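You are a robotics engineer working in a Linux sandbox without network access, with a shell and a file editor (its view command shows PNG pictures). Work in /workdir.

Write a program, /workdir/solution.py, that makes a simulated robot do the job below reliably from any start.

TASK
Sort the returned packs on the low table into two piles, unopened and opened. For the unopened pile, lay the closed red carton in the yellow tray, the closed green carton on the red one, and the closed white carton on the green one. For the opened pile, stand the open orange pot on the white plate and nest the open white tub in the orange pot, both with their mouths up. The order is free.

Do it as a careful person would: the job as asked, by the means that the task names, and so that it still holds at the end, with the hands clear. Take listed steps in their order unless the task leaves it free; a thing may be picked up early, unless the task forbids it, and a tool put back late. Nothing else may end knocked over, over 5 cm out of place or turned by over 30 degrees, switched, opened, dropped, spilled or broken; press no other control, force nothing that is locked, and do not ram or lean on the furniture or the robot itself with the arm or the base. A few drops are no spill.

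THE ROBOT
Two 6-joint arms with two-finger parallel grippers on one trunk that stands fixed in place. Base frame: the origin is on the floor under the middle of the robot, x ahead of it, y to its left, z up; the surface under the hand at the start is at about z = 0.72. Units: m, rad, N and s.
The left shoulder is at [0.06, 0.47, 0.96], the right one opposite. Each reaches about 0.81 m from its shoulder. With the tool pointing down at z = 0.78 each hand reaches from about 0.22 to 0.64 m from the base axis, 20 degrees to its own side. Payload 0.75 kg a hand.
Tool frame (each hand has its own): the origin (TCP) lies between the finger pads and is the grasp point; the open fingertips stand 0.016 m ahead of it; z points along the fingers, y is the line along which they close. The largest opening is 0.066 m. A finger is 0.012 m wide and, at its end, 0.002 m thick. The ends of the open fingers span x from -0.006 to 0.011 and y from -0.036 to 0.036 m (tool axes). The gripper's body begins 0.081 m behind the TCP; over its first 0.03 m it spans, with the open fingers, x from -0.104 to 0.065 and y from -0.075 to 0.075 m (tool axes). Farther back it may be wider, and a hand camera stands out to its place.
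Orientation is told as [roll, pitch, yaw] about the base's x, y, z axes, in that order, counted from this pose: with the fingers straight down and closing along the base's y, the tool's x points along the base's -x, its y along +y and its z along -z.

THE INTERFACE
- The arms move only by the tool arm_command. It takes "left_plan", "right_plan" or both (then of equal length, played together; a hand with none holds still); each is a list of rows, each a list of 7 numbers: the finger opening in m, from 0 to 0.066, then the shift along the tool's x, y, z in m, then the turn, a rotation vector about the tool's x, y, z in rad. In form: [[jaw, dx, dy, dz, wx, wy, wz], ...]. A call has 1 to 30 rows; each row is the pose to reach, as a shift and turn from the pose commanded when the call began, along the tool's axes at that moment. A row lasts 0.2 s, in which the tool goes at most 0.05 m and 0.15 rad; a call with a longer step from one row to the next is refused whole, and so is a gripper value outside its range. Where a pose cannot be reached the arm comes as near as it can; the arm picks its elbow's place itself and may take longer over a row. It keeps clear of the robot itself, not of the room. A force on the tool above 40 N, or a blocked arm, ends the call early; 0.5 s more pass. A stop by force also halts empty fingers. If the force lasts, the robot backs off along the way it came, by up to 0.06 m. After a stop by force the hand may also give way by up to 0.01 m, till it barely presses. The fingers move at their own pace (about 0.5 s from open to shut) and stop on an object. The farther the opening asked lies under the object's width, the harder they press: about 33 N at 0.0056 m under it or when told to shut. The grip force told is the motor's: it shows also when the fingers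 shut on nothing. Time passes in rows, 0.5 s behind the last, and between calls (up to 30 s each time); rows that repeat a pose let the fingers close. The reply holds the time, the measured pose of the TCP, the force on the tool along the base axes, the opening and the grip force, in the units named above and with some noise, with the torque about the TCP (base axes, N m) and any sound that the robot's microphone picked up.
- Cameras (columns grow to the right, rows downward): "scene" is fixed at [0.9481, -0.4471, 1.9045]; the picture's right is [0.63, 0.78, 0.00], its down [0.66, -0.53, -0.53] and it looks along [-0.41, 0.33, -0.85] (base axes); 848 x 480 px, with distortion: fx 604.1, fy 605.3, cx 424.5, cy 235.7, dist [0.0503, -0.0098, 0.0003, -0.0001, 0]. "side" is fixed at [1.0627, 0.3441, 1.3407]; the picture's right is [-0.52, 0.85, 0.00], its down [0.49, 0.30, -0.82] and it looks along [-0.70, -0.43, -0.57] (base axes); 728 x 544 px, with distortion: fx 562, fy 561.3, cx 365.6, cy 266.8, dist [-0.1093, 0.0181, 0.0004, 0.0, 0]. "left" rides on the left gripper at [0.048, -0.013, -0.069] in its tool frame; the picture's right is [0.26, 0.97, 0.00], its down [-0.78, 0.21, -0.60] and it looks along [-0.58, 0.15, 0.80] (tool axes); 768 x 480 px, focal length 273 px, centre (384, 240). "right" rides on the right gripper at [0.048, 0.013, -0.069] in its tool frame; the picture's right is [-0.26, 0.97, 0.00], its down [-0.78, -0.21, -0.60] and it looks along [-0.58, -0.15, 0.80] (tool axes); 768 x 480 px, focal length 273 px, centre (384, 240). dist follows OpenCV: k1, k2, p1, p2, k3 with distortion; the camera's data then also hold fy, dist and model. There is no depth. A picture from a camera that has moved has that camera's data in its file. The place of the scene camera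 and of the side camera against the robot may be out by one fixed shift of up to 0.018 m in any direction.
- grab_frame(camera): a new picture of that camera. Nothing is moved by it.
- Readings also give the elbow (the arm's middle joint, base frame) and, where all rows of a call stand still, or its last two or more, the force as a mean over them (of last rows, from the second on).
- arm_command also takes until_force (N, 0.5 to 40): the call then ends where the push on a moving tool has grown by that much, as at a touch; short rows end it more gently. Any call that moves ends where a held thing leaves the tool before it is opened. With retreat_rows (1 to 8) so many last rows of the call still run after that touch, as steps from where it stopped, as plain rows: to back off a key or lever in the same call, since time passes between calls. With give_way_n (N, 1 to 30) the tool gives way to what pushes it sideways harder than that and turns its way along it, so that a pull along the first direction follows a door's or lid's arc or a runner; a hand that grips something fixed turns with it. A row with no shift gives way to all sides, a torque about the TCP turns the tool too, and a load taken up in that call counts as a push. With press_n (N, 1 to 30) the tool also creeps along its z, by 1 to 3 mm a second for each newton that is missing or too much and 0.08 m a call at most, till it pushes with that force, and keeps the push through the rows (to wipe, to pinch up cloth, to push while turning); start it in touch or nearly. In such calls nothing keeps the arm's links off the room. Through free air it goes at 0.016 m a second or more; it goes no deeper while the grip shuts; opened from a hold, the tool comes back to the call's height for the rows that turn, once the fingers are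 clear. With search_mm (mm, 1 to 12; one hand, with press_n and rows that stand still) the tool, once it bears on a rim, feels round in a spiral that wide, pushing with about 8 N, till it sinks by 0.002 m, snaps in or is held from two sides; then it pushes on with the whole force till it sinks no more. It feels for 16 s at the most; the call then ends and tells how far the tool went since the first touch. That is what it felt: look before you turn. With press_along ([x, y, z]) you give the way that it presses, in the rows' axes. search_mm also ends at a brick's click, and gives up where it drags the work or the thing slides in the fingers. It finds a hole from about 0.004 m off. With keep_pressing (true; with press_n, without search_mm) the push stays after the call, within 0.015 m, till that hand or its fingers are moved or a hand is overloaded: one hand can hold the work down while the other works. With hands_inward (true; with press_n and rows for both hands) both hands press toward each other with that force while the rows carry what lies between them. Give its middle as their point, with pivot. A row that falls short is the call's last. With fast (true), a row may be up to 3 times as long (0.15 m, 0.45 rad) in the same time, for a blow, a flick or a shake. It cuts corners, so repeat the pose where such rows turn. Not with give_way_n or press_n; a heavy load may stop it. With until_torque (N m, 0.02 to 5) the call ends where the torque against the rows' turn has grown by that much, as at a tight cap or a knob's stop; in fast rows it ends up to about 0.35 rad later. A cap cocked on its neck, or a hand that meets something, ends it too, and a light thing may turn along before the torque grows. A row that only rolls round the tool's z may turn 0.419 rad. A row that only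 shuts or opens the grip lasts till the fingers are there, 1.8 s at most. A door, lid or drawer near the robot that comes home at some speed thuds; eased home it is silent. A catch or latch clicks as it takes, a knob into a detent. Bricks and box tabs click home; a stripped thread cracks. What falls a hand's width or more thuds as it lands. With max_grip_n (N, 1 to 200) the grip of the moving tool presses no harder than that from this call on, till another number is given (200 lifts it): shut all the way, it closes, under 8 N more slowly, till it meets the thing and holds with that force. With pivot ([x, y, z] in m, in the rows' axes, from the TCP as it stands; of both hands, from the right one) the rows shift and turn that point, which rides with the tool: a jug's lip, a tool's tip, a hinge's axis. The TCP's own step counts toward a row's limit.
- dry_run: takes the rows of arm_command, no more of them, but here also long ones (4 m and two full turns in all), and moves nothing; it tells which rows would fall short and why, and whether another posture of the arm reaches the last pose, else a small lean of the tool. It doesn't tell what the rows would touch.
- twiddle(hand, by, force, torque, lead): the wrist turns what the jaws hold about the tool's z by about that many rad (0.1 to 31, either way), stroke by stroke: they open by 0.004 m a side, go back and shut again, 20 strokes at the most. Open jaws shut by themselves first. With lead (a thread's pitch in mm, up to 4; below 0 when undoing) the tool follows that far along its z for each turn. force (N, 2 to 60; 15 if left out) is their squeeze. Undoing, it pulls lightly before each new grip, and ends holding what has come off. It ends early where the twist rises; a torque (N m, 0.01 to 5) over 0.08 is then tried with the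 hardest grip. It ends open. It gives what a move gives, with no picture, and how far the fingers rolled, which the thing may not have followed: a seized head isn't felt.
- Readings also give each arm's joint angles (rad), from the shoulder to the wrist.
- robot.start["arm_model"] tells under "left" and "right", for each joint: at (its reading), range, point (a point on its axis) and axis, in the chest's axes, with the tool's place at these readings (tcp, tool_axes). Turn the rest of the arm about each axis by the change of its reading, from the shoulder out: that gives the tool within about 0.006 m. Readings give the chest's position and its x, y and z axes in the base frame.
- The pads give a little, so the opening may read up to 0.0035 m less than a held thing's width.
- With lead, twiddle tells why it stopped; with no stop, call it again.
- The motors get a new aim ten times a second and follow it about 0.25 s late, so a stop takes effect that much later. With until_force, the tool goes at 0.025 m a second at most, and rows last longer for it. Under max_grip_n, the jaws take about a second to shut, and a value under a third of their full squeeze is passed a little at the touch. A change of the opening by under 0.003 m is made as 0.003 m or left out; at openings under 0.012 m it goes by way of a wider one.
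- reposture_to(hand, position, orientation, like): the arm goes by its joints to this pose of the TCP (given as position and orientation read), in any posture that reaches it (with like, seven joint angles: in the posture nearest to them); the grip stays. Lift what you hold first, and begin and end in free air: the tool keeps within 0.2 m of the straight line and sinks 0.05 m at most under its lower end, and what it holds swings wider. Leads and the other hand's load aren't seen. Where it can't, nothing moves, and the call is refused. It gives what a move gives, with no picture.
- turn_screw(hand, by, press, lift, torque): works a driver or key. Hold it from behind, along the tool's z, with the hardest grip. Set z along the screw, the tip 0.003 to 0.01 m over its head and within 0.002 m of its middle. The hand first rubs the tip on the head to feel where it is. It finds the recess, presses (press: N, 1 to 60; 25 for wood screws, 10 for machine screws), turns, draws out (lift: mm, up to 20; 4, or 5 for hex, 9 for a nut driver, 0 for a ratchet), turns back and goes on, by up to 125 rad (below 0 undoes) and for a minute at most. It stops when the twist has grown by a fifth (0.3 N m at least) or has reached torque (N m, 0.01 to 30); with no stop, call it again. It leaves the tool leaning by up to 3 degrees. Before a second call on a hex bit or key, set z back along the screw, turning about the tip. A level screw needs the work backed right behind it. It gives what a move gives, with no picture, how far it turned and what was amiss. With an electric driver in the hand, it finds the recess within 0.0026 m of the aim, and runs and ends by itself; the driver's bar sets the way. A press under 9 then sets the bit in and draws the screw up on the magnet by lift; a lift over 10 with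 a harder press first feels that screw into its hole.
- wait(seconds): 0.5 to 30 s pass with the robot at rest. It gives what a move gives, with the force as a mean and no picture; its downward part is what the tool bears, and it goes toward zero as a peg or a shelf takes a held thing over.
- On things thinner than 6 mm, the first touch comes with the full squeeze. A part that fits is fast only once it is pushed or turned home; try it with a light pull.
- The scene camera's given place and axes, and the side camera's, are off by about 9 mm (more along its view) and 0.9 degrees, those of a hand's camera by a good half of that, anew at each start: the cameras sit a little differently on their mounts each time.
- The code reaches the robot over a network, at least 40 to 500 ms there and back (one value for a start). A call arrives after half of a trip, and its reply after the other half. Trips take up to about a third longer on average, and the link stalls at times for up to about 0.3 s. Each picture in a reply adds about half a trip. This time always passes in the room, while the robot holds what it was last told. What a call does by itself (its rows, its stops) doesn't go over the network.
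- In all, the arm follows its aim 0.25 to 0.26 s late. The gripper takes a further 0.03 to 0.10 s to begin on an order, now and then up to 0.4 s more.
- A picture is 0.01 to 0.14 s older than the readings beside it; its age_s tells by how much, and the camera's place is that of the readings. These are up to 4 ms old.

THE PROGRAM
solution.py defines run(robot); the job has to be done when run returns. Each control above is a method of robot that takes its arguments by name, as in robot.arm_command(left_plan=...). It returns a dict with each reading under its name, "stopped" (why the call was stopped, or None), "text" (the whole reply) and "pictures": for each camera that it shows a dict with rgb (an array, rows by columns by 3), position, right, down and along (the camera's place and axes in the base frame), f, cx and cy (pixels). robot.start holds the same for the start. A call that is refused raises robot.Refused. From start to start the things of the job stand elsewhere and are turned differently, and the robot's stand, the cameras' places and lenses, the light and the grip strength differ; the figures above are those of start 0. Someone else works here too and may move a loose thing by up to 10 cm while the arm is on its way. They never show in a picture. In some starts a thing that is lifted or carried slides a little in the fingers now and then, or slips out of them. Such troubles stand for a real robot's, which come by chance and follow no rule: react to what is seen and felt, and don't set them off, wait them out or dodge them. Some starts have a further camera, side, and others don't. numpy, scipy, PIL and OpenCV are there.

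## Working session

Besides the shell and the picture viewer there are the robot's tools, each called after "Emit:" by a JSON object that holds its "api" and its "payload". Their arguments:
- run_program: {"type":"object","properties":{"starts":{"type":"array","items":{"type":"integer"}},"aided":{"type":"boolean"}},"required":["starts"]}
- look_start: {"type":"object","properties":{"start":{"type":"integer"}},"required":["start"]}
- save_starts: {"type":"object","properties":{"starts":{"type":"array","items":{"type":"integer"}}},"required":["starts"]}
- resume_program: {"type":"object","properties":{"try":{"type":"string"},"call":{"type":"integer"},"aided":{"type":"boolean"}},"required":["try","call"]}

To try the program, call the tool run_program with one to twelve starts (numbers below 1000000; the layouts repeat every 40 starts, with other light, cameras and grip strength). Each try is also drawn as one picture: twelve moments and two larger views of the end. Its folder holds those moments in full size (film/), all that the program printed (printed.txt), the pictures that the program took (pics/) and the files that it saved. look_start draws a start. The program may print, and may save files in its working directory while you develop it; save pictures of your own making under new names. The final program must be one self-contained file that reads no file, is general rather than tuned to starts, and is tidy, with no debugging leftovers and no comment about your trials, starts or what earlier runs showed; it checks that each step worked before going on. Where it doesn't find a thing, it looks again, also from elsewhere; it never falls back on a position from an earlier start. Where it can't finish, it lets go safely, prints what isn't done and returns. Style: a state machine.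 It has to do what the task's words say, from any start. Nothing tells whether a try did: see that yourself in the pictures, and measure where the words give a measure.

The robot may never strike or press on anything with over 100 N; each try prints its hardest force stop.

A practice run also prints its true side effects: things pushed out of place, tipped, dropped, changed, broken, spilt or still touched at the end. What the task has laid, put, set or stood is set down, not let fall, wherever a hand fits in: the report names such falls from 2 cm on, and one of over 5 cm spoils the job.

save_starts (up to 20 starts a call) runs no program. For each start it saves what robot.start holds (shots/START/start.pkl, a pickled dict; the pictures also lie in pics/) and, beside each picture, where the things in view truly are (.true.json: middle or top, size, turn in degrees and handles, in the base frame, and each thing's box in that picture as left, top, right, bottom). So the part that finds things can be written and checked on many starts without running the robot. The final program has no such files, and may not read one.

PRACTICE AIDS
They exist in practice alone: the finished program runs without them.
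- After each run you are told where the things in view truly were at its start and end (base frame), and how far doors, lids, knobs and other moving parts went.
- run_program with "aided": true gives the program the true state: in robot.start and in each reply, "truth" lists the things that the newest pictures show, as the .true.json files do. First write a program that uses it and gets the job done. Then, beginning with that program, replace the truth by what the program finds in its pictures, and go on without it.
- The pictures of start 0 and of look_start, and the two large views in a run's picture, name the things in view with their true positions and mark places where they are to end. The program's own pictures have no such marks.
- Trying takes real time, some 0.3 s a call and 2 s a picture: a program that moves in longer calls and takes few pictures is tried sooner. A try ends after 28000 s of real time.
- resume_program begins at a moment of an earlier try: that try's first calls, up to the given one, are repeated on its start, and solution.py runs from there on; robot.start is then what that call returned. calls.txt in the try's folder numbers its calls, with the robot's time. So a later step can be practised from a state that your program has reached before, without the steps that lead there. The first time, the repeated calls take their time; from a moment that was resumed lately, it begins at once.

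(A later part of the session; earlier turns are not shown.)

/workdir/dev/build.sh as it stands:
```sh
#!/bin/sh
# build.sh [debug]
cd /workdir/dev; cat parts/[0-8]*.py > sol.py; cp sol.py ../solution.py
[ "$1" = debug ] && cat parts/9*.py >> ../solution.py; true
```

```bash
cd /workdir; cat dev/parts/8_job.py
```

```text
# ---------------------------------------------------------------------------------------------
# The job
# ---------------------------------------------------------------------------------------------

SQUEEZE = {"red": 24, "green": 24, "white": 24, "pot": 30, "tub": 30}
MOST_TROUBLES = 24
MOST_MOVES = 24
MOST_CARRIES = 5
MOST_SEARCHES = 4
LOOKOUTS = [(0.42, 0.0), (0.32, 0.2), (0.32, -0.2), (0.5, 0.25), (0.5, -0.25)]


class State(Enum):
    SURVEY = auto()
    REVIEW = auto()
    SEARCH = auto()
    CHOOSE = auto()
    APPROACH = auto()
    GRASP = auto()
    LIFT = auto()
    CARRY = auto()
    ALIGN = auto()
    SET_DOWN = auto()
    RELEASE = auto()
    RECOVER = auto()
    FINISH = auto()
    DONE = auto()


class Job:
    """The state machine.  Each state is the method of its name, and returns the next state."""

    def __init__(self, robot):
        self.faults = (Trouble, robot.Refused, LookupError, ValueError)
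        self.arms = {hand: Arm(robot, hand) for hand in HANDS}
        self.room = Map(robot, self.arms)
        self.planner = Planner(self.room)
        self.move = self.arm = self.offset = self.way_out = None
        self.fallen = set()
        self.troubles = self.moves = self.searches = self.carries = 0

    def run(self):
        state = State.SURVEY
        while state is not State.DONE:
            try:
                state = getattr(self, state.name.lower())()
            except self.faults as fault:
                print(f"{state.name}: {fault}")
                self.troubles += 1
                state = State.RECOVER if self.troubles < MOST_TROUBLES else State.FINISH

    # --- Looking -----------------------------------------------------------------------------

    def survey(self):
        """Raise the hands, find where their cameras sit, and find the things and the drill."""
        for arm in self.arms.values():
            wide = (arm.picture(), arm.gap)
            poses = line(arm.pose, lifted(arm.pose, max(0.02, 1.12 - arm.pose[2, 3])), 8)
            for pose in poses[arm.strain(poses) < 0.85][-1:]:
                arm.follow(pose, 0.03)
            arm.set_jaw(0.03)
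            arm.mount = calibrate_mount([wide, (arm.picture(), arm.gap)], arm.mount)
            arm.set_jaw(JAW_OPEN)
        first, *other_fixed = self.room.cameras
        for camera in (first, *HANDS, *other_fixed):
            self.room.scan(camera, afresh=camera != first)
        self.room.find_drill(list(self.room.views.values()))
        return State.REVIEW

    def review(self):
        """With both arms out of the way, check the whole table."""
        for arm in self.arms.values():
            self.rest(arm)
        self.room.review()
        self.room.find_drill(list(self.room.views.values()))
        return State.SEARCH if self.room.missing() and self.searches < MOST_SEARCHES else State.CHOOSE

    def search(self):
        """Look for what is missing from several places over the table."""
        self.searches += 1
        lost = [self.room.lost[name].pose[:2, 3] for name in self.room.missing() if name in self.room.lost]
        for x, y in [place - [0.1, 0.0] for place in lost] + LOOKOUTS:
            arm = self.arms["left" if y > 0 else "right"]
            poses = np.array([make_pose((np.clip(x, 0.27, 0.55), y, z), TOOL_DOWN)
                              for z in (0.92, 0.98, 1.04, 1.1)])
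            poses = poses[(arm.strain(poses) < 1) & (self.planner.clearance(arm, poses, JAW_OPEN) > 0.04)]
            if len(poses) and self.room.missing():
                self.rest(self.other(arm))
                self.travel(arm, self.way_to(arm, poses[0]))
                self.room.review()
        return State.REVIEW

    def confirm(self, name):
        """Look at a thing with the working hand's camera and, if need be, with the others.

        Returns the support that the working hand's camera gave it.
        """
        reports = []
        for camera in (self.arm.hand, *self.room.cameras, self.other(self.arm).hand):
            reports.append(self.room.look(camera).get(name, (0.0, 0.0)))
            if verdict(reports):
                break
        if verdict(reports) is False:
            self.room.lose(name)
            raise Trouble(f"the {LABELS[name]} isn't where it was")
        return reports[0][0]

    # --- Deciding ----------------------------------------------------------------------------

    def is_done(self, name, base):
        if not self.room.rests_on(name, base):
            return False
        thing, under = self.room.things[name], self.room.things[base]
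        if thing.leans or thing.turns_to_upright or name in self.fallen:
            return False
        if base == "tray":
            return under.shape.outside(apply(inverse(under.pose) @ thing.pose, thing.shape.foot)).max() < 0
        return apart(thing.pose, under.pose) < (0.022 if base == "plate" else 0.014)

    def left_to_do(self):
        """For each pile, the pairs of thing and base from the first that isn't in place."""
        return [list(itertools.dropwhile(lambda pair: self.is_done(*pair), zip(pile[1:], pile)))
                for pile in PILES]

    def best_move(self):
        """The next move: on the pile of the opened packs first, unless the other is much easier."""
        options = []
        for steps in self.left_to_do():
            if steps and set(steps[0]) <= set(self.room.things) and not (options and options[0].price < 3):
                options = sorted(options + self.planner.options(*steps[0]), key=lambda move: move.price)
        return self.planner.best(options)

    def choose(self):
        """Pick a move, with a shallow grip if need be.

        A thing that fell into its place is taken and set down anew, if a hand can get at it.
        """
        self.moves += 1
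        for shallow in (False, True) if self.moves <= MOST_MOVES else ():
            self.planner.shallow = shallow
            self.move = self.best_move()
            if self.move:
                self.arm, self.carries = self.move.take.arm, 0
                return State.APPROACH
        fallen, self.fallen = self.fallen, set()
        return State.CHOOSE if fallen else State.FINISH

    # --- Taking a thing ----------------------------------------------------------------------

    def grasp_pose(self, back=0.0):
        take = self.move.take
        return backed(self.room.things[take.name].stand @ take.stance, back, take.slant)

    def aim_at_grasp(self, back, within):
        """Look and correct until the tool stands where it should, back metres before the grasp."""
        take = self.move.take
        for _ in range(4):
            if self.confirm(take.name) < 0.25 and back:
                if self.room.regain(self.arm.hand).get(take.name, (0.0, 0.0))[0] < 0.25:
                    raise Trouble(f"the hand's camera doesn't see the {LABELS[take.name]}")
            off = difference(self.grasp_pose(back), self.arm.pose)
            spare = (take.jaw - thickness(self.room.things[take.name].shape)) / 2 - 0.001
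            between = back == HOVER or abs(off[:3] @ self.arm.pose[:3, 1]) < spare
            if between and np.linalg.norm(off[:3]) < within and np.linalg.norm(off[3:]) < 12 * within:
                return
            if np.linalg.norm(off[:3]) > 0.025 or np.linalg.norm(off[3:]) > 0.3:
                break
            self.arm.settle(self.grasp_pose(back), min(within, spare) / 2)
        raise Trouble(f"the hand didn't line up with the {LABELS[take.name]}")

    def approach(self):
        arm = self.arm
        arm.set_jaw(self.move.take.jaw)
        self.travel(arm, self.way_to(arm, self.grasp_pose(HOVER)), lambda: self.room.look(arm.hand))
        self.way_out = arm.pose
        self.aim_at_grasp(HOVER, 0.008)
        arm.settle(self.grasp_pose(0.04), 0.003)
        self.aim_at_grasp(0.04, 0.004)
        return State.GRASP

    def grasp(self):
        take, arm = self.move.take, self.arm
        pose = self.grasp_pose()
        if arm.feel_to(pose, unit(difference(pose, self.grasp_pose(HOVER))[:3])) > 0.005:
            raise Trouble(f"the fingers met something before the {LABELS[take.name]}")
        self.aim_at_grasp(0.0, 0.003)
        arm.set_jaw(0.0, SQUEEZE[take.name])
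        self.room.take(take.name, arm)
        self.room.held.pose = inverse(take.grip) @ take.stance @ self.room.held.pose
        if not self.fingers_hold():
            raise Trouble(f"the fingers missed the {LABELS[take.name]}")
        return State.LIFT

    def fingers_hold(self):
        shape, gap = self.room.held.shape, self.arm.gap
        return 0.0015 < gap < 0.012 if shape.is_round else -0.006 < gap - shape.width < 0.009

    def check_fingers(self):
        if not self.fingers_hold():
            raise Trouble(f"the {LABELS[self.room.held.name]} has slipped out")

    def check_hold(self):
        """Make sure that the thing is in the fingers, and measure how it sits there."""
        self.check_fingers()
        self.room.refit_held()

    def lift(self):
        """Raise the thing a little.  If it has slid to the fingertips, put it back to take it anew."""
        room, self.way_out = self.room, None
        stood = room.carried.stand
        self.arm.rise_to(lifted(self.arm.pose, LIFT), 0.012)
        self.check_hold()
        if apply(inverse(room.held.pose), GRIP_POINT)[2] < room.held.shape.height:
            return State.CARRY
        self.move.base, self.move.seat, self.offset, self.way_out = None, stood, stood, self.arm.pose
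        return State.SET_DOWN

    # --- Setting it down ---------------------------------------------------------------------

    def base_pose(self):
        return levelled(self.room.things[self.move.base].pose) if self.move.base else np.eye(4)

    def place_pose(self, height=0.0):
        """The tool's pose that puts the held thing so high over its seat."""
        return lifted(self.base_pose() @ self.offset @ inverse(self.room.held.pose), height)

    def places(self):
        """Bases and seats for the held thing: as planned or, if that fails again and again, the table."""
        move = self.move
        if self.carries <= MOST_CARRIES and move.base is None:
            yield None, move.seat
        elif self.carries <= MOST_CARRIES and move.base in self.room.things:
            yield from ((move.base, seat) for seat in self.planner.seats_for_held(move.base))
        self.planner.setbacks[move.take.key] += 1
        yield from ((None, seat) for seat in self.planner.seats_for_held(None))

    def carry(self):
        move, room, arm = self.move, self.room, self.arm
        self.carries += 1
        if room.headroom(room.carried) > 0.006:
            arm.rise_to(lifted(arm.pose, room.headroom(room.carried)), 0.012)
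        if move.base in room.things:
            self.confirm(move.base)
        for base, seat in self.places():
            move.base, move.seat = base, seat
            self.offset = inverse(self.base_pose()) @ seat
            way = self.way_to(arm, self.place_pose(DROP_IN[base]))
            if way:
                self.travel(arm, way, self.check_course)
                return State.ALIGN
        return State.FINISH

    def check_course(self):
        """Make sure that the load and its base are still as they were when the way was planned."""
        held = self.room.held
        before = apply(held.pose, held.shape.hull)
        self.check_hold()
        if np.linalg.norm(apply(held.pose, held.shape.hull) - before, axis=1).max() > 0.012:
            raise Trouble(f"the {LABELS[held.name]} has slid in the fingers")
        if self.move.base:
            self.confirm(self.move.base)

    def align(self):
        """Bring the held thing right over its seat, as the hand's camera and the others see it."""
        base = self.move.base
        for _ in range(4):
            self.check_hold()
            if base:
                self.confirm(base)
            above = self.place_pose(DROP_IN[base])
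            off = difference(above, self.arm.pose)
            aside, askew = np.linalg.norm(off[:2]), np.linalg.norm(off[3:])
            if aside < 0.005 and -0.015 < off[2] < 0.01 and askew < 0.05:
                self.way_out = self.arm.pose
                return State.SET_DOWN
            if aside > 0.03:
                break
            self.arm.follow(lifted(above, np.clip(-off[2], -0.004, 0.008)))
        raise Trouble(f"the {LABELS[self.room.held.name]} didn't line up with its place")

    def set_down(self):
        """Lower the thing until it bears, and make sure that it is its seat that it bears on."""
        room = self.room
        short = self.arm.feel_to(self.place_pose(-0.003), DOWN, 0.004)
        if short > 0.006 or not self.fingers_hold():
            self.check_hold()
            short = self.arm.pose[2, 3] - self.place_pose()[2, 3]
        if short > 0.010:
            raise Trouble(f"the {LABELS[room.held.name]} met something {short:.3f} m over its place")
        return State.RELEASE

    def release(self):
        arm, room = self.arm, self.room
        name = room.held.name
        arm.set_jaw(release_gap(room.held.shape), arm.squeeze)
        room.let_go()
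        self.fallen.discard(name)
        self.planner.relayed[name] += 0.6 * (self.move.base is None)
        self.way_out = self.planner.way_out(arm, name)
        arm.settle(line(arm.pose, self.way_out, 8)[0], 0.004)
        arm.follow(self.way_out)
        self.way_out = None
        arm.set_jaw(JAW_OPEN)
        self.confirm(name)
        return State.REVIEW

    # --- When things go wrong, and the end ---------------------------------------------------

    def recover(self):
        """Get clear of what was touched; go on with a thing that is still held, or look afresh."""
        arm, room = self.arm, self.room
        if self.move:
            self.planner.setbacks[self.move.take.key] += 0.5
        if room.held and not self.fingers_hold():
            name, height = room.held.name, room.carried.bottom
            room.let_go()
            if height - room.things[name].bottom > 0.015:
                self.fallen.add(name)
            room.lose(name)
            arm.set_jaw(self.move.take.jaw)
            if self.way_out is None:
                self.way_out = self.planner.way_out(arm, name)
        way_out, self.way_out = self.way_out, None
        if way_out is not None:
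            arm.follow(way_out)
        if not room.held:
            return State.REVIEW if room.views else State.SURVEY
        room.review()
        return State.CARRY

    def finish(self):
        """Put down what is held, clear the hands, and tell what isn't done."""
        for step in [self.put_down] + [partial(self.rest, arm) for arm in self.arms.values()]:
            try:
                step()
            except self.faults as fault:
                print(f"FINISH: {fault}")
        undone = [f"{LABELS[name]} on the {LABELS[base]}"
                  for steps in self.left_to_do() for name, base in steps]
        print("Not done: " + "; ".join(undone) if undone else "Both piles stand.")
        return State.DONE

    def put_down(self):
        """Lower the held thing where it is until it bears on something, and let go."""
        arm, held = self.arm, self.room.held
        if held is None:
            return
        arm.feel_to(lifted(arm.pose, TABLE_Z - 0.003 - self.room.carried.bottom), DOWN)
        arm.set_jaw(release_gap(held.shape))
        self.room.let_go()
        arm.follow(self.planner.way_out(arm, held.name))

    # --- Getting about -----------------------------------------------------------------------

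    def other(self, arm):
        return next(each for each in self.arms.values() if each is not arm)

    def rest(self, arm):
        pose = self.planner.resting_pose(arm)
        if np.linalg.norm(difference(pose, arm.pose)[:3]) > 0.05:
            self.travel(arm, self.way_to(arm, pose))
        if arm.jaw < JAW_OPEN:
            arm.set_jaw(JAW_OPEN)

    def way_to(self, arm, goal):
        load = load_balls(self.room.held) if self.room.holder is arm else None
        return self.planner.route(arm, arm.pose, goal, arm.gap, load)

    def travel(self, arm, way, check=None):
        """Follow a way, with a stop for the check before its last stretch."""
        if way is None:
            raise Trouble(f"the {arm.hand} arm has no free way")
        pace = 0.02 if self.room.holder is arm else 0.03
        for pose in way:
            left = np.linalg.norm(pose[:3, 3] - arm.pose[:3, 3])
            if check and pose is way[-1]:
                if left > 0.11:
                    arm.rise_to(nudged(pose, difference(arm.pose, pose) * 0.09 / left), pace)
                check()
            arm.rise_to(pose, pace)
            if self.room.holder is arm:
                self.check_fingers()


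def run(robot):
    Job(robot).run()
```

```bash
cd /workdir; cat dev/parts/5_arm.py; ls runs/020_start1037; ls runs/020_start1037/pics | sed -n 1,400p | tr '\n' ' ' | cut -c1-1500
```

```text
# ---------------------------------------------------------------------------------------------
# Moving an arm
# ---------------------------------------------------------------------------------------------

# Half the angle by which each joint's command has to swing back before the joint follows.
PLAY = np.array([0.002, 0.020, 0.006, 0.002, 0.003, 0.002])
# By how much each joint sags for each metre that the wrist reaches out.
SAG = np.array([0.0, 0.08, 0.0, 0.0, 0.0, 0.0])
# The distance from shoulder to wrist from which on the joints' friction may read as a large force.
NEARLY_STRAIGHT = 0.555

# Balls (x, y, z, radius) that cover a finger, y counted outward from its face, and the hand's body.
FINGER_BALLS = np.array([
    [7, 0, 12, 3], [9, 3, 2, 4], [10, 7, -8, 5], [12, 12, -19, 5], [16, 17, -30, 6], [18, 22, -41, 6],
    [19, 23, -53, 7], [15, 30, -67, 9], [0, 0, 12, 3], [-3, 3, 2, 4], [-6, 7, -9, 5], [-11, 12, -22, 6],
    [-15, 18, -36, 8], [-18, 21, -51, 9], [-16, 30, -67, 9], [0, 12, -28, 9], [0, 19, -50, 12]]) / 1000
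BODY_BALLS = np.array([[0, -48, -86, 27], [0, -18, -90, 29], [0, 18, -90, 29], [0, 48, -86, 27],
                       [54, -14, -77, 14], [54, 14, -77, 14], [-46, 0, -118, 24], [-86, -8, -116, 31],
                       [-86, 8, -116, 31], [0, 0, -122, 37], [0, 0, -162, 38]]) / 1000

# Balls along the links, from their outer ends: share of the length, and radius.
FOREARM_BALLS = np.c_[np.linspace(0, 1, 11), np.array([38, 36, 34, 33, 27, 25, 25, 25, 27, 30, 34]) / 1000]
UPPER_ARM_BALLS = np.c_[np.linspace(0.12, 1, 7), np.full(7, 0.038)]


class Trouble(Exception):
    """A step didn't go as it should."""


def line(start, end, count):
    """Poses along the straight way from start (left out) to end."""
    twist = difference(end, start)
    shares, poses = np.arange(1, count + 1)[:, None] / count, np.tile(start, (count, 1, 1))
    poses[:, :3, 3] += shares * twist[:3]
    poses[:, :3, :3] = turn(shares * twist[3:]) @ start[:3, :3]
    return poses


def steps_between(start, end, shift, angle):
    twist = difference(end, start)
    return int(max(np.linalg.norm(twist[:3]) / shift, np.linalg.norm(twist[3:]) / angle)) + 1


class Arm:
    """An arm, steered in true poses: it allows for the error of its readings and for friction.

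    The error is linear in a vector that the cameras keep up to date (see Map): offsets of the
    joints, turns about the wrist's axes, a twist of the tool, and a part that holds only nearby.
    """
    ERROR_SPREAD = np.r_[[0.004] * 5, 0.06, 0.04, [0.003] * 3, 0.01, 0.01, 0.06, [0.002] * 3, [0.008] * 3]

    def __init__(self, robot, hand):
        self.robot, self.hand = robot, hand
        self.kinematics = Kinematics(hand, robot.start)
        self.error = np.zeros(len(self.ERROR_SPREAD))
        self.way = np.zeros(6)
        self.note(robot.start)
        self.aim, self.jaw, self.squeeze = self.reading, JAW_OPEN, 200
        self.nominal_mount = inverse(self.reading) @ camera_pose(self.picture())
        self.mount = self.nominal_mount

    def note(self, reply):
        angles = Rotation.from_euler("xyz", reply[f"{self.hand}_orientation"])
        self.reading = make_pose(reply[f"{self.hand}_position"], angles.as_matrix() @ TOOL_DOWN)
        self.gap, self.force = reply[f"{self.hand}_finger_gap"], np.array(reply[f"{self.hand}_ft_force"])

    def picture(self):
        return self.robot.grab_frame(camera=self.hand)["pictures"][self.hand]

    def error_rows(self, reading):
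        """The twist from read to true pose for each unit of the error vector."""
        jacobian = self.kinematics.jacobian(self.kinematics.joints(reading))
        wrist = jacobian[:, 3:5] * np.repeat([0, 1], 3)[:, None]
        return np.c_[jacobian[:, :5], wrist, np.kron(np.eye(2), reading[:3, :3]), np.eye(6)]

    @property
    def pose(self):
        return nudged(self.reading, self.error_rows(self.reading) @ self.error)

    @property
    def lead(self):
        """By how much each joint's command is ahead of its reading."""
        return self.kinematics.joints(self.aim) - self.kinematics.joints(self.reading)

    def as_read(self, poses):
        """What the arm will read at these true poses."""
        offset = inverse(self.pose) @ self.reading
        return poses @ offset

    def reading_at(self, pose):
        return nudged(pose, -self.error_rows(self.as_read(pose)) @ self.error)

    def balls(self, poses, gap, load=None):
        """For each pose, the balls that cover the load, the fingers, the hand and the arm."""
        own = [np.c_[finger_points(FINGER_BALLS[:, :3], side, gap), FINGER_BALLS[:, 3]] for side in (-1, 1)]
        own = np.concatenate(([load] if load is not None else []) + own + [BODY_BALLS])
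        centres = apply(poses, own[:, :3])
        kinematics, readings = self.kinematics, self.as_read(poses)
        wrists = readings[:, None, :3, 3] - kinematics.hand * readings[:, None, :3, 2]
        elbows = kinematics.chain(kinematics.solve(readings)[0])[0][:, None]
        centres = np.concatenate([centres, wrists + FOREARM_BALLS[:, :1] * (elbows - wrists),
                                  elbows + UPPER_ARM_BALLS[:, :1] * (kinematics.shoulder - elbows)], axis=1)
        return centres, np.r_[own[:, 3], FOREARM_BALLS[:, 1], UPPER_ARM_BALLS[:, 1]]

    def strain(self, poses):
        return self.kinematics.strain(*self.kinematics.solve(self.as_read(poses)))

    @property
    def bulk(self):
        """The balls that cover the arm as it stands."""
        centres, radii = self.balls(self.pose[None], self.gap)
        return np.c_[centres[0], radii]

    def send(self, aims):
        """Command a run of poses, in as many calls as it takes.

        Returns False if the arm was stopped while nearly straight, where its friction reads as a force.
        """
        for first in range(0, len(aims), 30):
            chunk = aims[first:first + 30]
            rows = [[float(v) for v in (self.jaw, *step[:3, 3], *turn_vector(step[:3, :3]))]
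                    for step in inverse(self.aim) @ chunk]
            reply = self.robot.arm_command(**{f"{self.hand}_plan": rows}, max_grip_n=self.squeeze)
            self.note(reply)
            self.aim = chunk[-1]
            if reply["stopped"] or "short" in reply["text"]:
                self.aim, self.way = self.reading, np.zeros(6)
                stretch = self.kinematics.solve(self.reading[None])[1][0]
                if "force" in (reply["stopped"] or "") and stretch > NEARLY_STRAIGHT:
                    return False
                raise Trouble(f"the {self.hand} arm stopped: {reply['stopped'] or 'out of reach'}")
        return True

    def insist(self, attempt):
        if not any(attempt() for _ in range(4)):
            raise Trouble(f"the {self.hand} arm is stopped by force again and again")

    def head_for(self, pose, pace):
        """Command a straight move to a true pose, at most pace metres a row."""
        kinematics, target = self.kinematics, self.reading_at(pose)
        dense = line(self.reading, target, steps_between(self.reading, target, pace, min(0.11, 6 * pace)))
        way, turned, commands = self.way, kinematics.joints(self.reading), []
        lead = self.lead + SAG * kinematics.overhang(turned)
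        for row in kinematics.solve(dense)[0]:
            moving = np.abs(row - turned) > 0.0015
            way = np.where(moving, np.sign(row - turned), way)
            turned = np.where(moving, row, turned)
            commands.append(row + lead + PLAY * (way - self.way) - SAG * kinematics.overhang(row))
        aims, last = [], self.aim
        for aim in kinematics.chain(np.array(commands))[1]:
            aims += list(line(last, aim, steps_between(last, aim, 0.048, 0.14)))
            last = aim
        self.way = way
        return self.send(np.array(aims + [last]))

    def follow(self, pose, pace=0.012):
        self.insist(lambda: self.head_for(pose, pace))

    def rise_to(self, pose, pace):
        """Go to a pose, and on upward as long as the tool hangs below it."""
        for _ in range(3):
            self.follow(pose, pace)
            if self.pose[2, 3] > pose[2, 3] - 0.005:
                break

    def settle(self, pose, within):
        """Go to a pose and correct what is left over."""
        for _ in range(4):
            self.follow(pose)
            left = difference(pose, self.pose)
            if max(np.linalg.norm(left[:3]), 0.08 * np.linalg.norm(left[3:])) < within:
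                break

    def feel_to(self, pose, heading, step=0.005):
        """Go along a heading to a pose, in short steps.  Returns how far before it the tool ended.

        A tool that is held up stays where it is, but stops pressing.
        """
        def ahead(target):
            return (target[:3, 3] - self.pose[:3, 3]) @ heading

        kinematics, lag, distance = self.kinematics, 0.0, max(ahead(pose), 0.0)
        backs = np.linspace(distance, 0.0, int(distance / step) + 2)[1:]
        for back in np.r_[backs, 0.0, 0.0]:
            target = shifted(pose, -back * heading)
            if lag < 0.003:
                free_lead, free_way = self.lead, self.way
            self.head_for(target, step)
            lag = max(0.0, 0.6 * lag + ahead(target))
            if lag > (0.010 if -self.force @ heading > 8.5 else 0.025) or not back and ahead(pose) < 0.004:
                break
        if lag > 0.005:
            eased = kinematics.pose(kinematics.joints(self.reading) + free_lead)
            self.way = free_way
            self.send(line(self.aim, eased, 3))
        return ahead(pose)

    def set_jaw(self, jaw, squeeze=200):
        self.jaw, self.squeeze = jaw, squeeze
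        self.insist(lambda: self.send(np.array([self.aim] * 3)))


calls.txt
film
film.png
pics
printed.txt
solution.py
000_left.json 000_left.png 000_right.json 000_right.png 000_scene.json 000_scene.png 000_side.json 000_side.png 001_left.json 001_left.png 002_right.json 002_right.png 003_left.json 003_left.png 006_left.json 006_left.png 009_right.json 009_right.png 012_right.json 012_right.png 015_scene.json 015_scene.png 016_left.json 016_left.png 017_right.json 017_right.png 018_side.json 018_side.png 022_scene.json 022_scene.png 023_side.json 023_side.png 024_left.json 024_left.png 025_right.json 025_right.png 029_right.json 029_right.png 032_right.json 032_right.png 034_right.json 034_right.png 045_right.json 045_right.png 050_right.json 050_right.png 054_right.json 054_right.png 055_right.json 055_right.png 059_right.json 059_right.png 060_right.json 060_right.png 061_scene.json 061_scene.png 063_right.json 063_right.png 064_right.json 064_right.png 065_scene.json 065_scene.png 083_right.json 083_right.png 089_right.json 089_right.png 092_scene.json 092_scene.png 093_side.json 093_side.png 094_left.json 094_left.png 095_right.json 095_right.png 099_right.json 099_right.png 101_right.json 101_right.png 104_right.json 104_right.png 115_right.json 115_right.png 119_right.json 119_right.png 120_right.json 120_right.png 121_scene.json 121_scene.png 123_right.json 123_right.png 124_right.json 124_right.png 127_right.json 127_right.png 128_right.json 128_right.png 129_scene.json 129_scene.png 160_right.json 160_right.png 163_scene.json 163_scene.png 164_side.json 164_side.png 165_left.json 16
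```

```bash
cd /workdir; sed -n 255,302p runs/020_start1037/calls.txt | tr '\n' ';'; echo; cat > solution.py <<'EOF'
def run(robot):
    s = robot.start
    print({k: s[k] for k in s if 'finger' in k or k in ('left_position', 'left_orientation', 'left_ft_force', 'stopped')})
    print(s.get('text', '')[:900])
    r = robot.wait(seconds=0.5)
    print({k: r[k] for k in r if 'finger' in k})
EOF
```

```text
255 337.6 s arm_command;256 338.7 s arm_command;257 339.9 s arm_command;258 340.9 s arm_command;259 342.1 s arm_command;260 343.3 s arm_command;261 344.5 s arm_command;262 345.5 s arm_command;263 345.6 s grab_frame;264 347.3 s arm_command;265 348.5 s arm_command;266 348.6 s grab_frame;267 349.4 s grab_frame;268 349.8 s grab_frame;269 352.6 s arm_command;270 354.8 s arm_command;271 354.9 s grab_frame;272 355.4 s grab_frame;273 357.2 s arm_command;274 357.4 s grab_frame;275 357.8 s grab_frame;276 358.2 s grab_frame;277 359.8 s arm_command;278 360.9 s arm_command;279 361.9 s arm_command;280 362.9 s arm_command;281 364.1 s arm_command;282 365.3 s arm_command;283 366.5 s arm_command;284 367.5 s arm_command;285 368.7 s arm_command;286 369.7 s arm_command;287 370.9 s arm_command;288 372.1 s arm_command;289 373.1 s arm_command;290 374.3 s arm_command;291 375.7 s arm_command;292 376.8 s arm_command;293 377.8 s arm_command;294 380.0 s arm_command;295 382.2 s arm_command;296 382.5 s grab_frame;297 386.7 s arm_command;298 386.8 s grab_frame;299 387.3 s grab_frame;300 387.9 s grab_frame;301 388.4 s grab_frame;302 393.4 s arm_command;
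```

Emit:
{"api": "resume_program", "payload": {"try": "020_start1037", "call": 320}}

```text
start 1037: the program ran to its end; ended at 415 s after 1 calls; force stops 0; side effects: bandage box broken; bandage box is still touched; picture: runs/021_start1037/film.png
truly, at the start (base frame, m): staples box middle [0.386, 0.213, 0.735], turned -177.0 degrees; tees tray top [0.667, 0.192, 0.723], turned -178.0 degrees; panel pins box middle [0.478, 0.123, 0.74], turned -44.0 degrees; bandage box middle [0.538, 0.27, 0.75], turned 96.0 degrees; screw pot middle [0.408, -0.051, 0.75], turned 13.0 degrees; side plate top [0.642, -0.147, 0.726], turned 5.0 degrees; screw tub middle [0.333, -0.187, 0.755], turned 172.0 degrees; screw pot top [0.408, -0.051, 0.724], turned 13.0 degrees; screw gun middle [0.349, 0.4, 0.877], turned 95.0 degrees; screw gun direction switch middle [0.357, 0.38, 0.894], slid to 0.0 (shut 0.0, open 0.012); screw gun trigger middle [0.349, 0.4, 0.883], slid to -0.0 (shut 0.0, open 0.006); battery pack middle [0.35, 0.39, 0.749], turned 95.0 degrees; screw gun chuck middle [0.337, 0.537, 0.93], turned to 0.0 degrees (shut 0.0, open 360.0); side plate middle [0.642, -0.147, 0.73], turned 5.0 degrees; tees tray middle [0.667, 0.192, 0.742], turned -178.0 degrees
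truly, at the end (base frame, m): staples box middle [0.671, 0.189, 0.739], turned -179.0 degrees; tees tray top [0.668, 0.192, 0.723], turned -178.0 degrees; panel pins box middle [0.67, 0.189, 0.774], turned -14.0 degrees; bandage box middle [0.538, 0.27, 0.75], turned 96.0 degrees; screw pot middle [0.634, -0.146, 0.756], turned 44.0 degrees; side plate top [0.642, -0.147, 0.726], turned 5.0 degrees; screw tub middle [0.633, -0.145, 0.765], turned 76.0 degrees; screw pot top [0.634, -0.146, 0.73], turned 44.0 degrees; tees tray middle [0.668, 0.192, 0.742], turned -178.0 degrees; battery pack middle [0.35, 0.39, 0.749], turned 95.0 degrees; screw gun direction switch middle [0.357, 0.38, 0.894], slid to 0.0 (shut 0.0, open 0.012); screw gun middle [0.349, 0.4, 0.877], turned 95.0 degrees; screw gun trigger middle [0.349, 0.4, 0.883], slid to -0.0 (shut 0.0, open 0.006); screw gun chuck middle [0.337, 0.537, 0.93], turned to 0.0 degrees (shut 0.0, open 360.0); side plate middle [0.642, -0.147, 0.73], turned 5.0 degrees
truly, parts that move: screw gun direction switch slides from 0 (shut) to 12 (open) mm: 0 at the start, 0 to 0 on the way, 0 at the end; screw gun trigger slides from 0 (shut) to 6 (open) mm: -0 at the start, -0 to -0 on the way, -0 at the end; screw gun chuck turns from 0 (shut) to 360 (open) degrees: 0 at the start, 0 to 0 on the way, 0 at the end
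{'stopped': None, 'left_position': [0.5388, 0.2687, 0.7722], 'left_orientation': [-0.038, -0.724, -1.482], 'left_ft_force': [-14.7, 1.8, 6.7], 'left_finger_gap': 0.0343, 'left_finger_force': 24.6, 'right_finger_gap': 0.0655, 'right_finger_force': 0.0}
clock: 414.2
left_position: [0.5388, 0.2687, 0.7722]
left_orientation: [-0.038, -0.724, -1.482]
left_ft_force: [-14.7, 1.8, 6.7]
left_mean force: [-15.2, 2.34, 6.12]
left_ft_torque: [0.14, -0.03, 0.04]
left_finger_gap: 0.0343
left_finger_force: 24.6
left_joint angles: [0.145, 0.808, 0.0, 1.503, 0.942, 0.939, -1.977]
left_elbow: [0.315, 0.4329, 1.1241]
right_position: [0.3366, -0.3931, 1.1341]
right_orientation: [-0.004, -0.445, 1.086]
right_ft_force: [-0.1, -1.2, -0.3]
right_mean force: [-0.01, -0.26, 0.11]
right_ft_torque: [0.02, -0.01, -0.01]
right_finger_gap: 0.0655
right_finger_force: 0.0
right_joint angles: [0.005, -0.391, 0.0, 1.78, 0.387, 1.532, -1.051]
right_elbow: [0.0008, -0.4699, 1.2601]
left joints allow a turn about the tool's z of: [1.047, -4.887]
chest position: [-0.0, -0.0001, 0.9601]
chest axes: [[1.0, 0.0, 0.0], [0.0, 1.0, 0.0], [0.0, 0.0, 1.0]]
heard: crack
{'left_finger_gap': 0.0339, 'left_finger_force': 25.4, 'right_finger_gap': 0.0655, 'right_finger_force': 0.1}
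```

```bash
cd /workdir; cat > solution.py <<'EOF'
def run(robot):
    s = robot.start
    hand = "left"
    out = []
    for n in (6, 8, 10, 12, 14, 16, 18, 20, 22, 24, 27, 30, 34, 200):
        r = robot.arm_command(**{hand + "_plan": [[0.0, 0, 0, 0, 0, 0, 0]] * 4}, max_grip_n=n)
        heard = [l for l in r["text"].split("\n") if "heard" in l]
        out.append(f"{n}:{r[hand + '_finger_force']}N {1000 * r[hand + '_finger_gap']:.1f}{heard or ''}")
    print(" | ".join(out))
EOF
```

```text
(no output)
```

Emit:
{"api": "resume_program", "payload": {"try": "020_start1037", "call": 319}}

```text
start 1037: the program ran to its end; ended at 434 s after 14 calls; force stops 0; side effects: bandage box is still touched; picture: runs/022_start1037/film.png
truly, at the start (base frame, m): staples box middle [0.386, 0.213, 0.735], turned -177.0 degrees; tees tray top [0.667, 0.192, 0.723], turned -178.0 degrees; panel pins box middle [0.478, 0.123, 0.74], turned -44.0 degrees; bandage box middle [0.538, 0.27, 0.75], turned 96.0 degrees; screw pot middle [0.408, -0.051, 0.75], turned 13.0 degrees; side plate top [0.642, -0.147, 0.726], turned 5.0 degrees; screw tub middle [0.333, -0.187, 0.755], turned 172.0 degrees; screw pot top [0.408, -0.051, 0.724], turned 13.0 degrees; screw gun middle [0.349, 0.4, 0.877], turned 95.0 degrees; screw gun direction switch middle [0.357, 0.38, 0.894], slid to 0.0 (shut 0.0, open 0.012); screw gun trigger middle [0.349, 0.4, 0.883], slid to -0.0 (shut 0.0, open 0.006); battery pack middle [0.35, 0.39, 0.749], turned 95.0 degrees; screw gun chuck middle [0.337, 0.537, 0.93], turned to 0.0 degrees (shut 0.0, open 360.0); side plate middle [0.642, -0.147, 0.73], turned 5.0 degrees; tees tray middle [0.667, 0.192, 0.742], turned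 -178.0 degrees
truly, at the end (base frame, m): staples box middle [0.671, 0.189, 0.739], turned -179.0 degrees; tees tray top [0.668, 0.192, 0.723], turned -178.0 degrees; panel pins box middle [0.67, 0.189, 0.774], turned -14.0 degrees; bandage box middle [0.539, 0.269, 0.75], turned 96.0 degrees; screw pot middle [0.634, -0.146, 0.756], turned 44.0 degrees; side plate top [0.642, -0.147, 0.726], turned 5.0 degrees; screw tub middle [0.633, -0.145, 0.765], turned 76.0 degrees; screw pot top [0.634, -0.146, 0.73], turned 44.0 degrees; tees tray middle [0.668, 0.192, 0.742], turned -178.0 degrees; battery pack middle [0.35, 0.39, 0.749], turned 95.0 degrees; screw gun direction switch middle [0.357, 0.38, 0.894], slid to 0.0 (shut 0.0, open 0.012); screw gun middle [0.349, 0.4, 0.877], turned 95.0 degrees; screw gun trigger middle [0.349, 0.4, 0.883], slid to -0.0 (shut 0.0, open 0.006); screw gun chuck middle [0.337, 0.537, 0.93], turned to 0.0 degrees (shut 0.0, open 360.0); side plate middle [0.642, -0.147, 0.73], turned 5.0 degrees
truly, parts that move: screw gun direction switch slides from 0 (shut) to 12 (open) mm: 0 at the start, 0 to 0 on the way, 0 at the end; screw gun trigger slides from 0 (shut) to 6 (open) mm: -0 at the start, -0 to -0 on the way, -0 at the end; screw gun chuck turns from 0 (shut) to 360 (open) degrees: 0 at the start, 0 to 0 on the way, 0 at the end
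6:4.0N 39.5 | 8:6.5N 39.2 | 10:9.3N 38.8 | 12:11.4N 38.5 | 14:14.2N 38.5 | 16:14.8N 38.5 | 18:14.6N 38.5 | 20:18.5N 37.8 | 22:18.5N 37.8 | 24:20.7N 36.4 | 27:21.3N 36.4 | 30:21.3N 36.4 | 34:21.1N 36.4 | 200:21.1N 36.4
```

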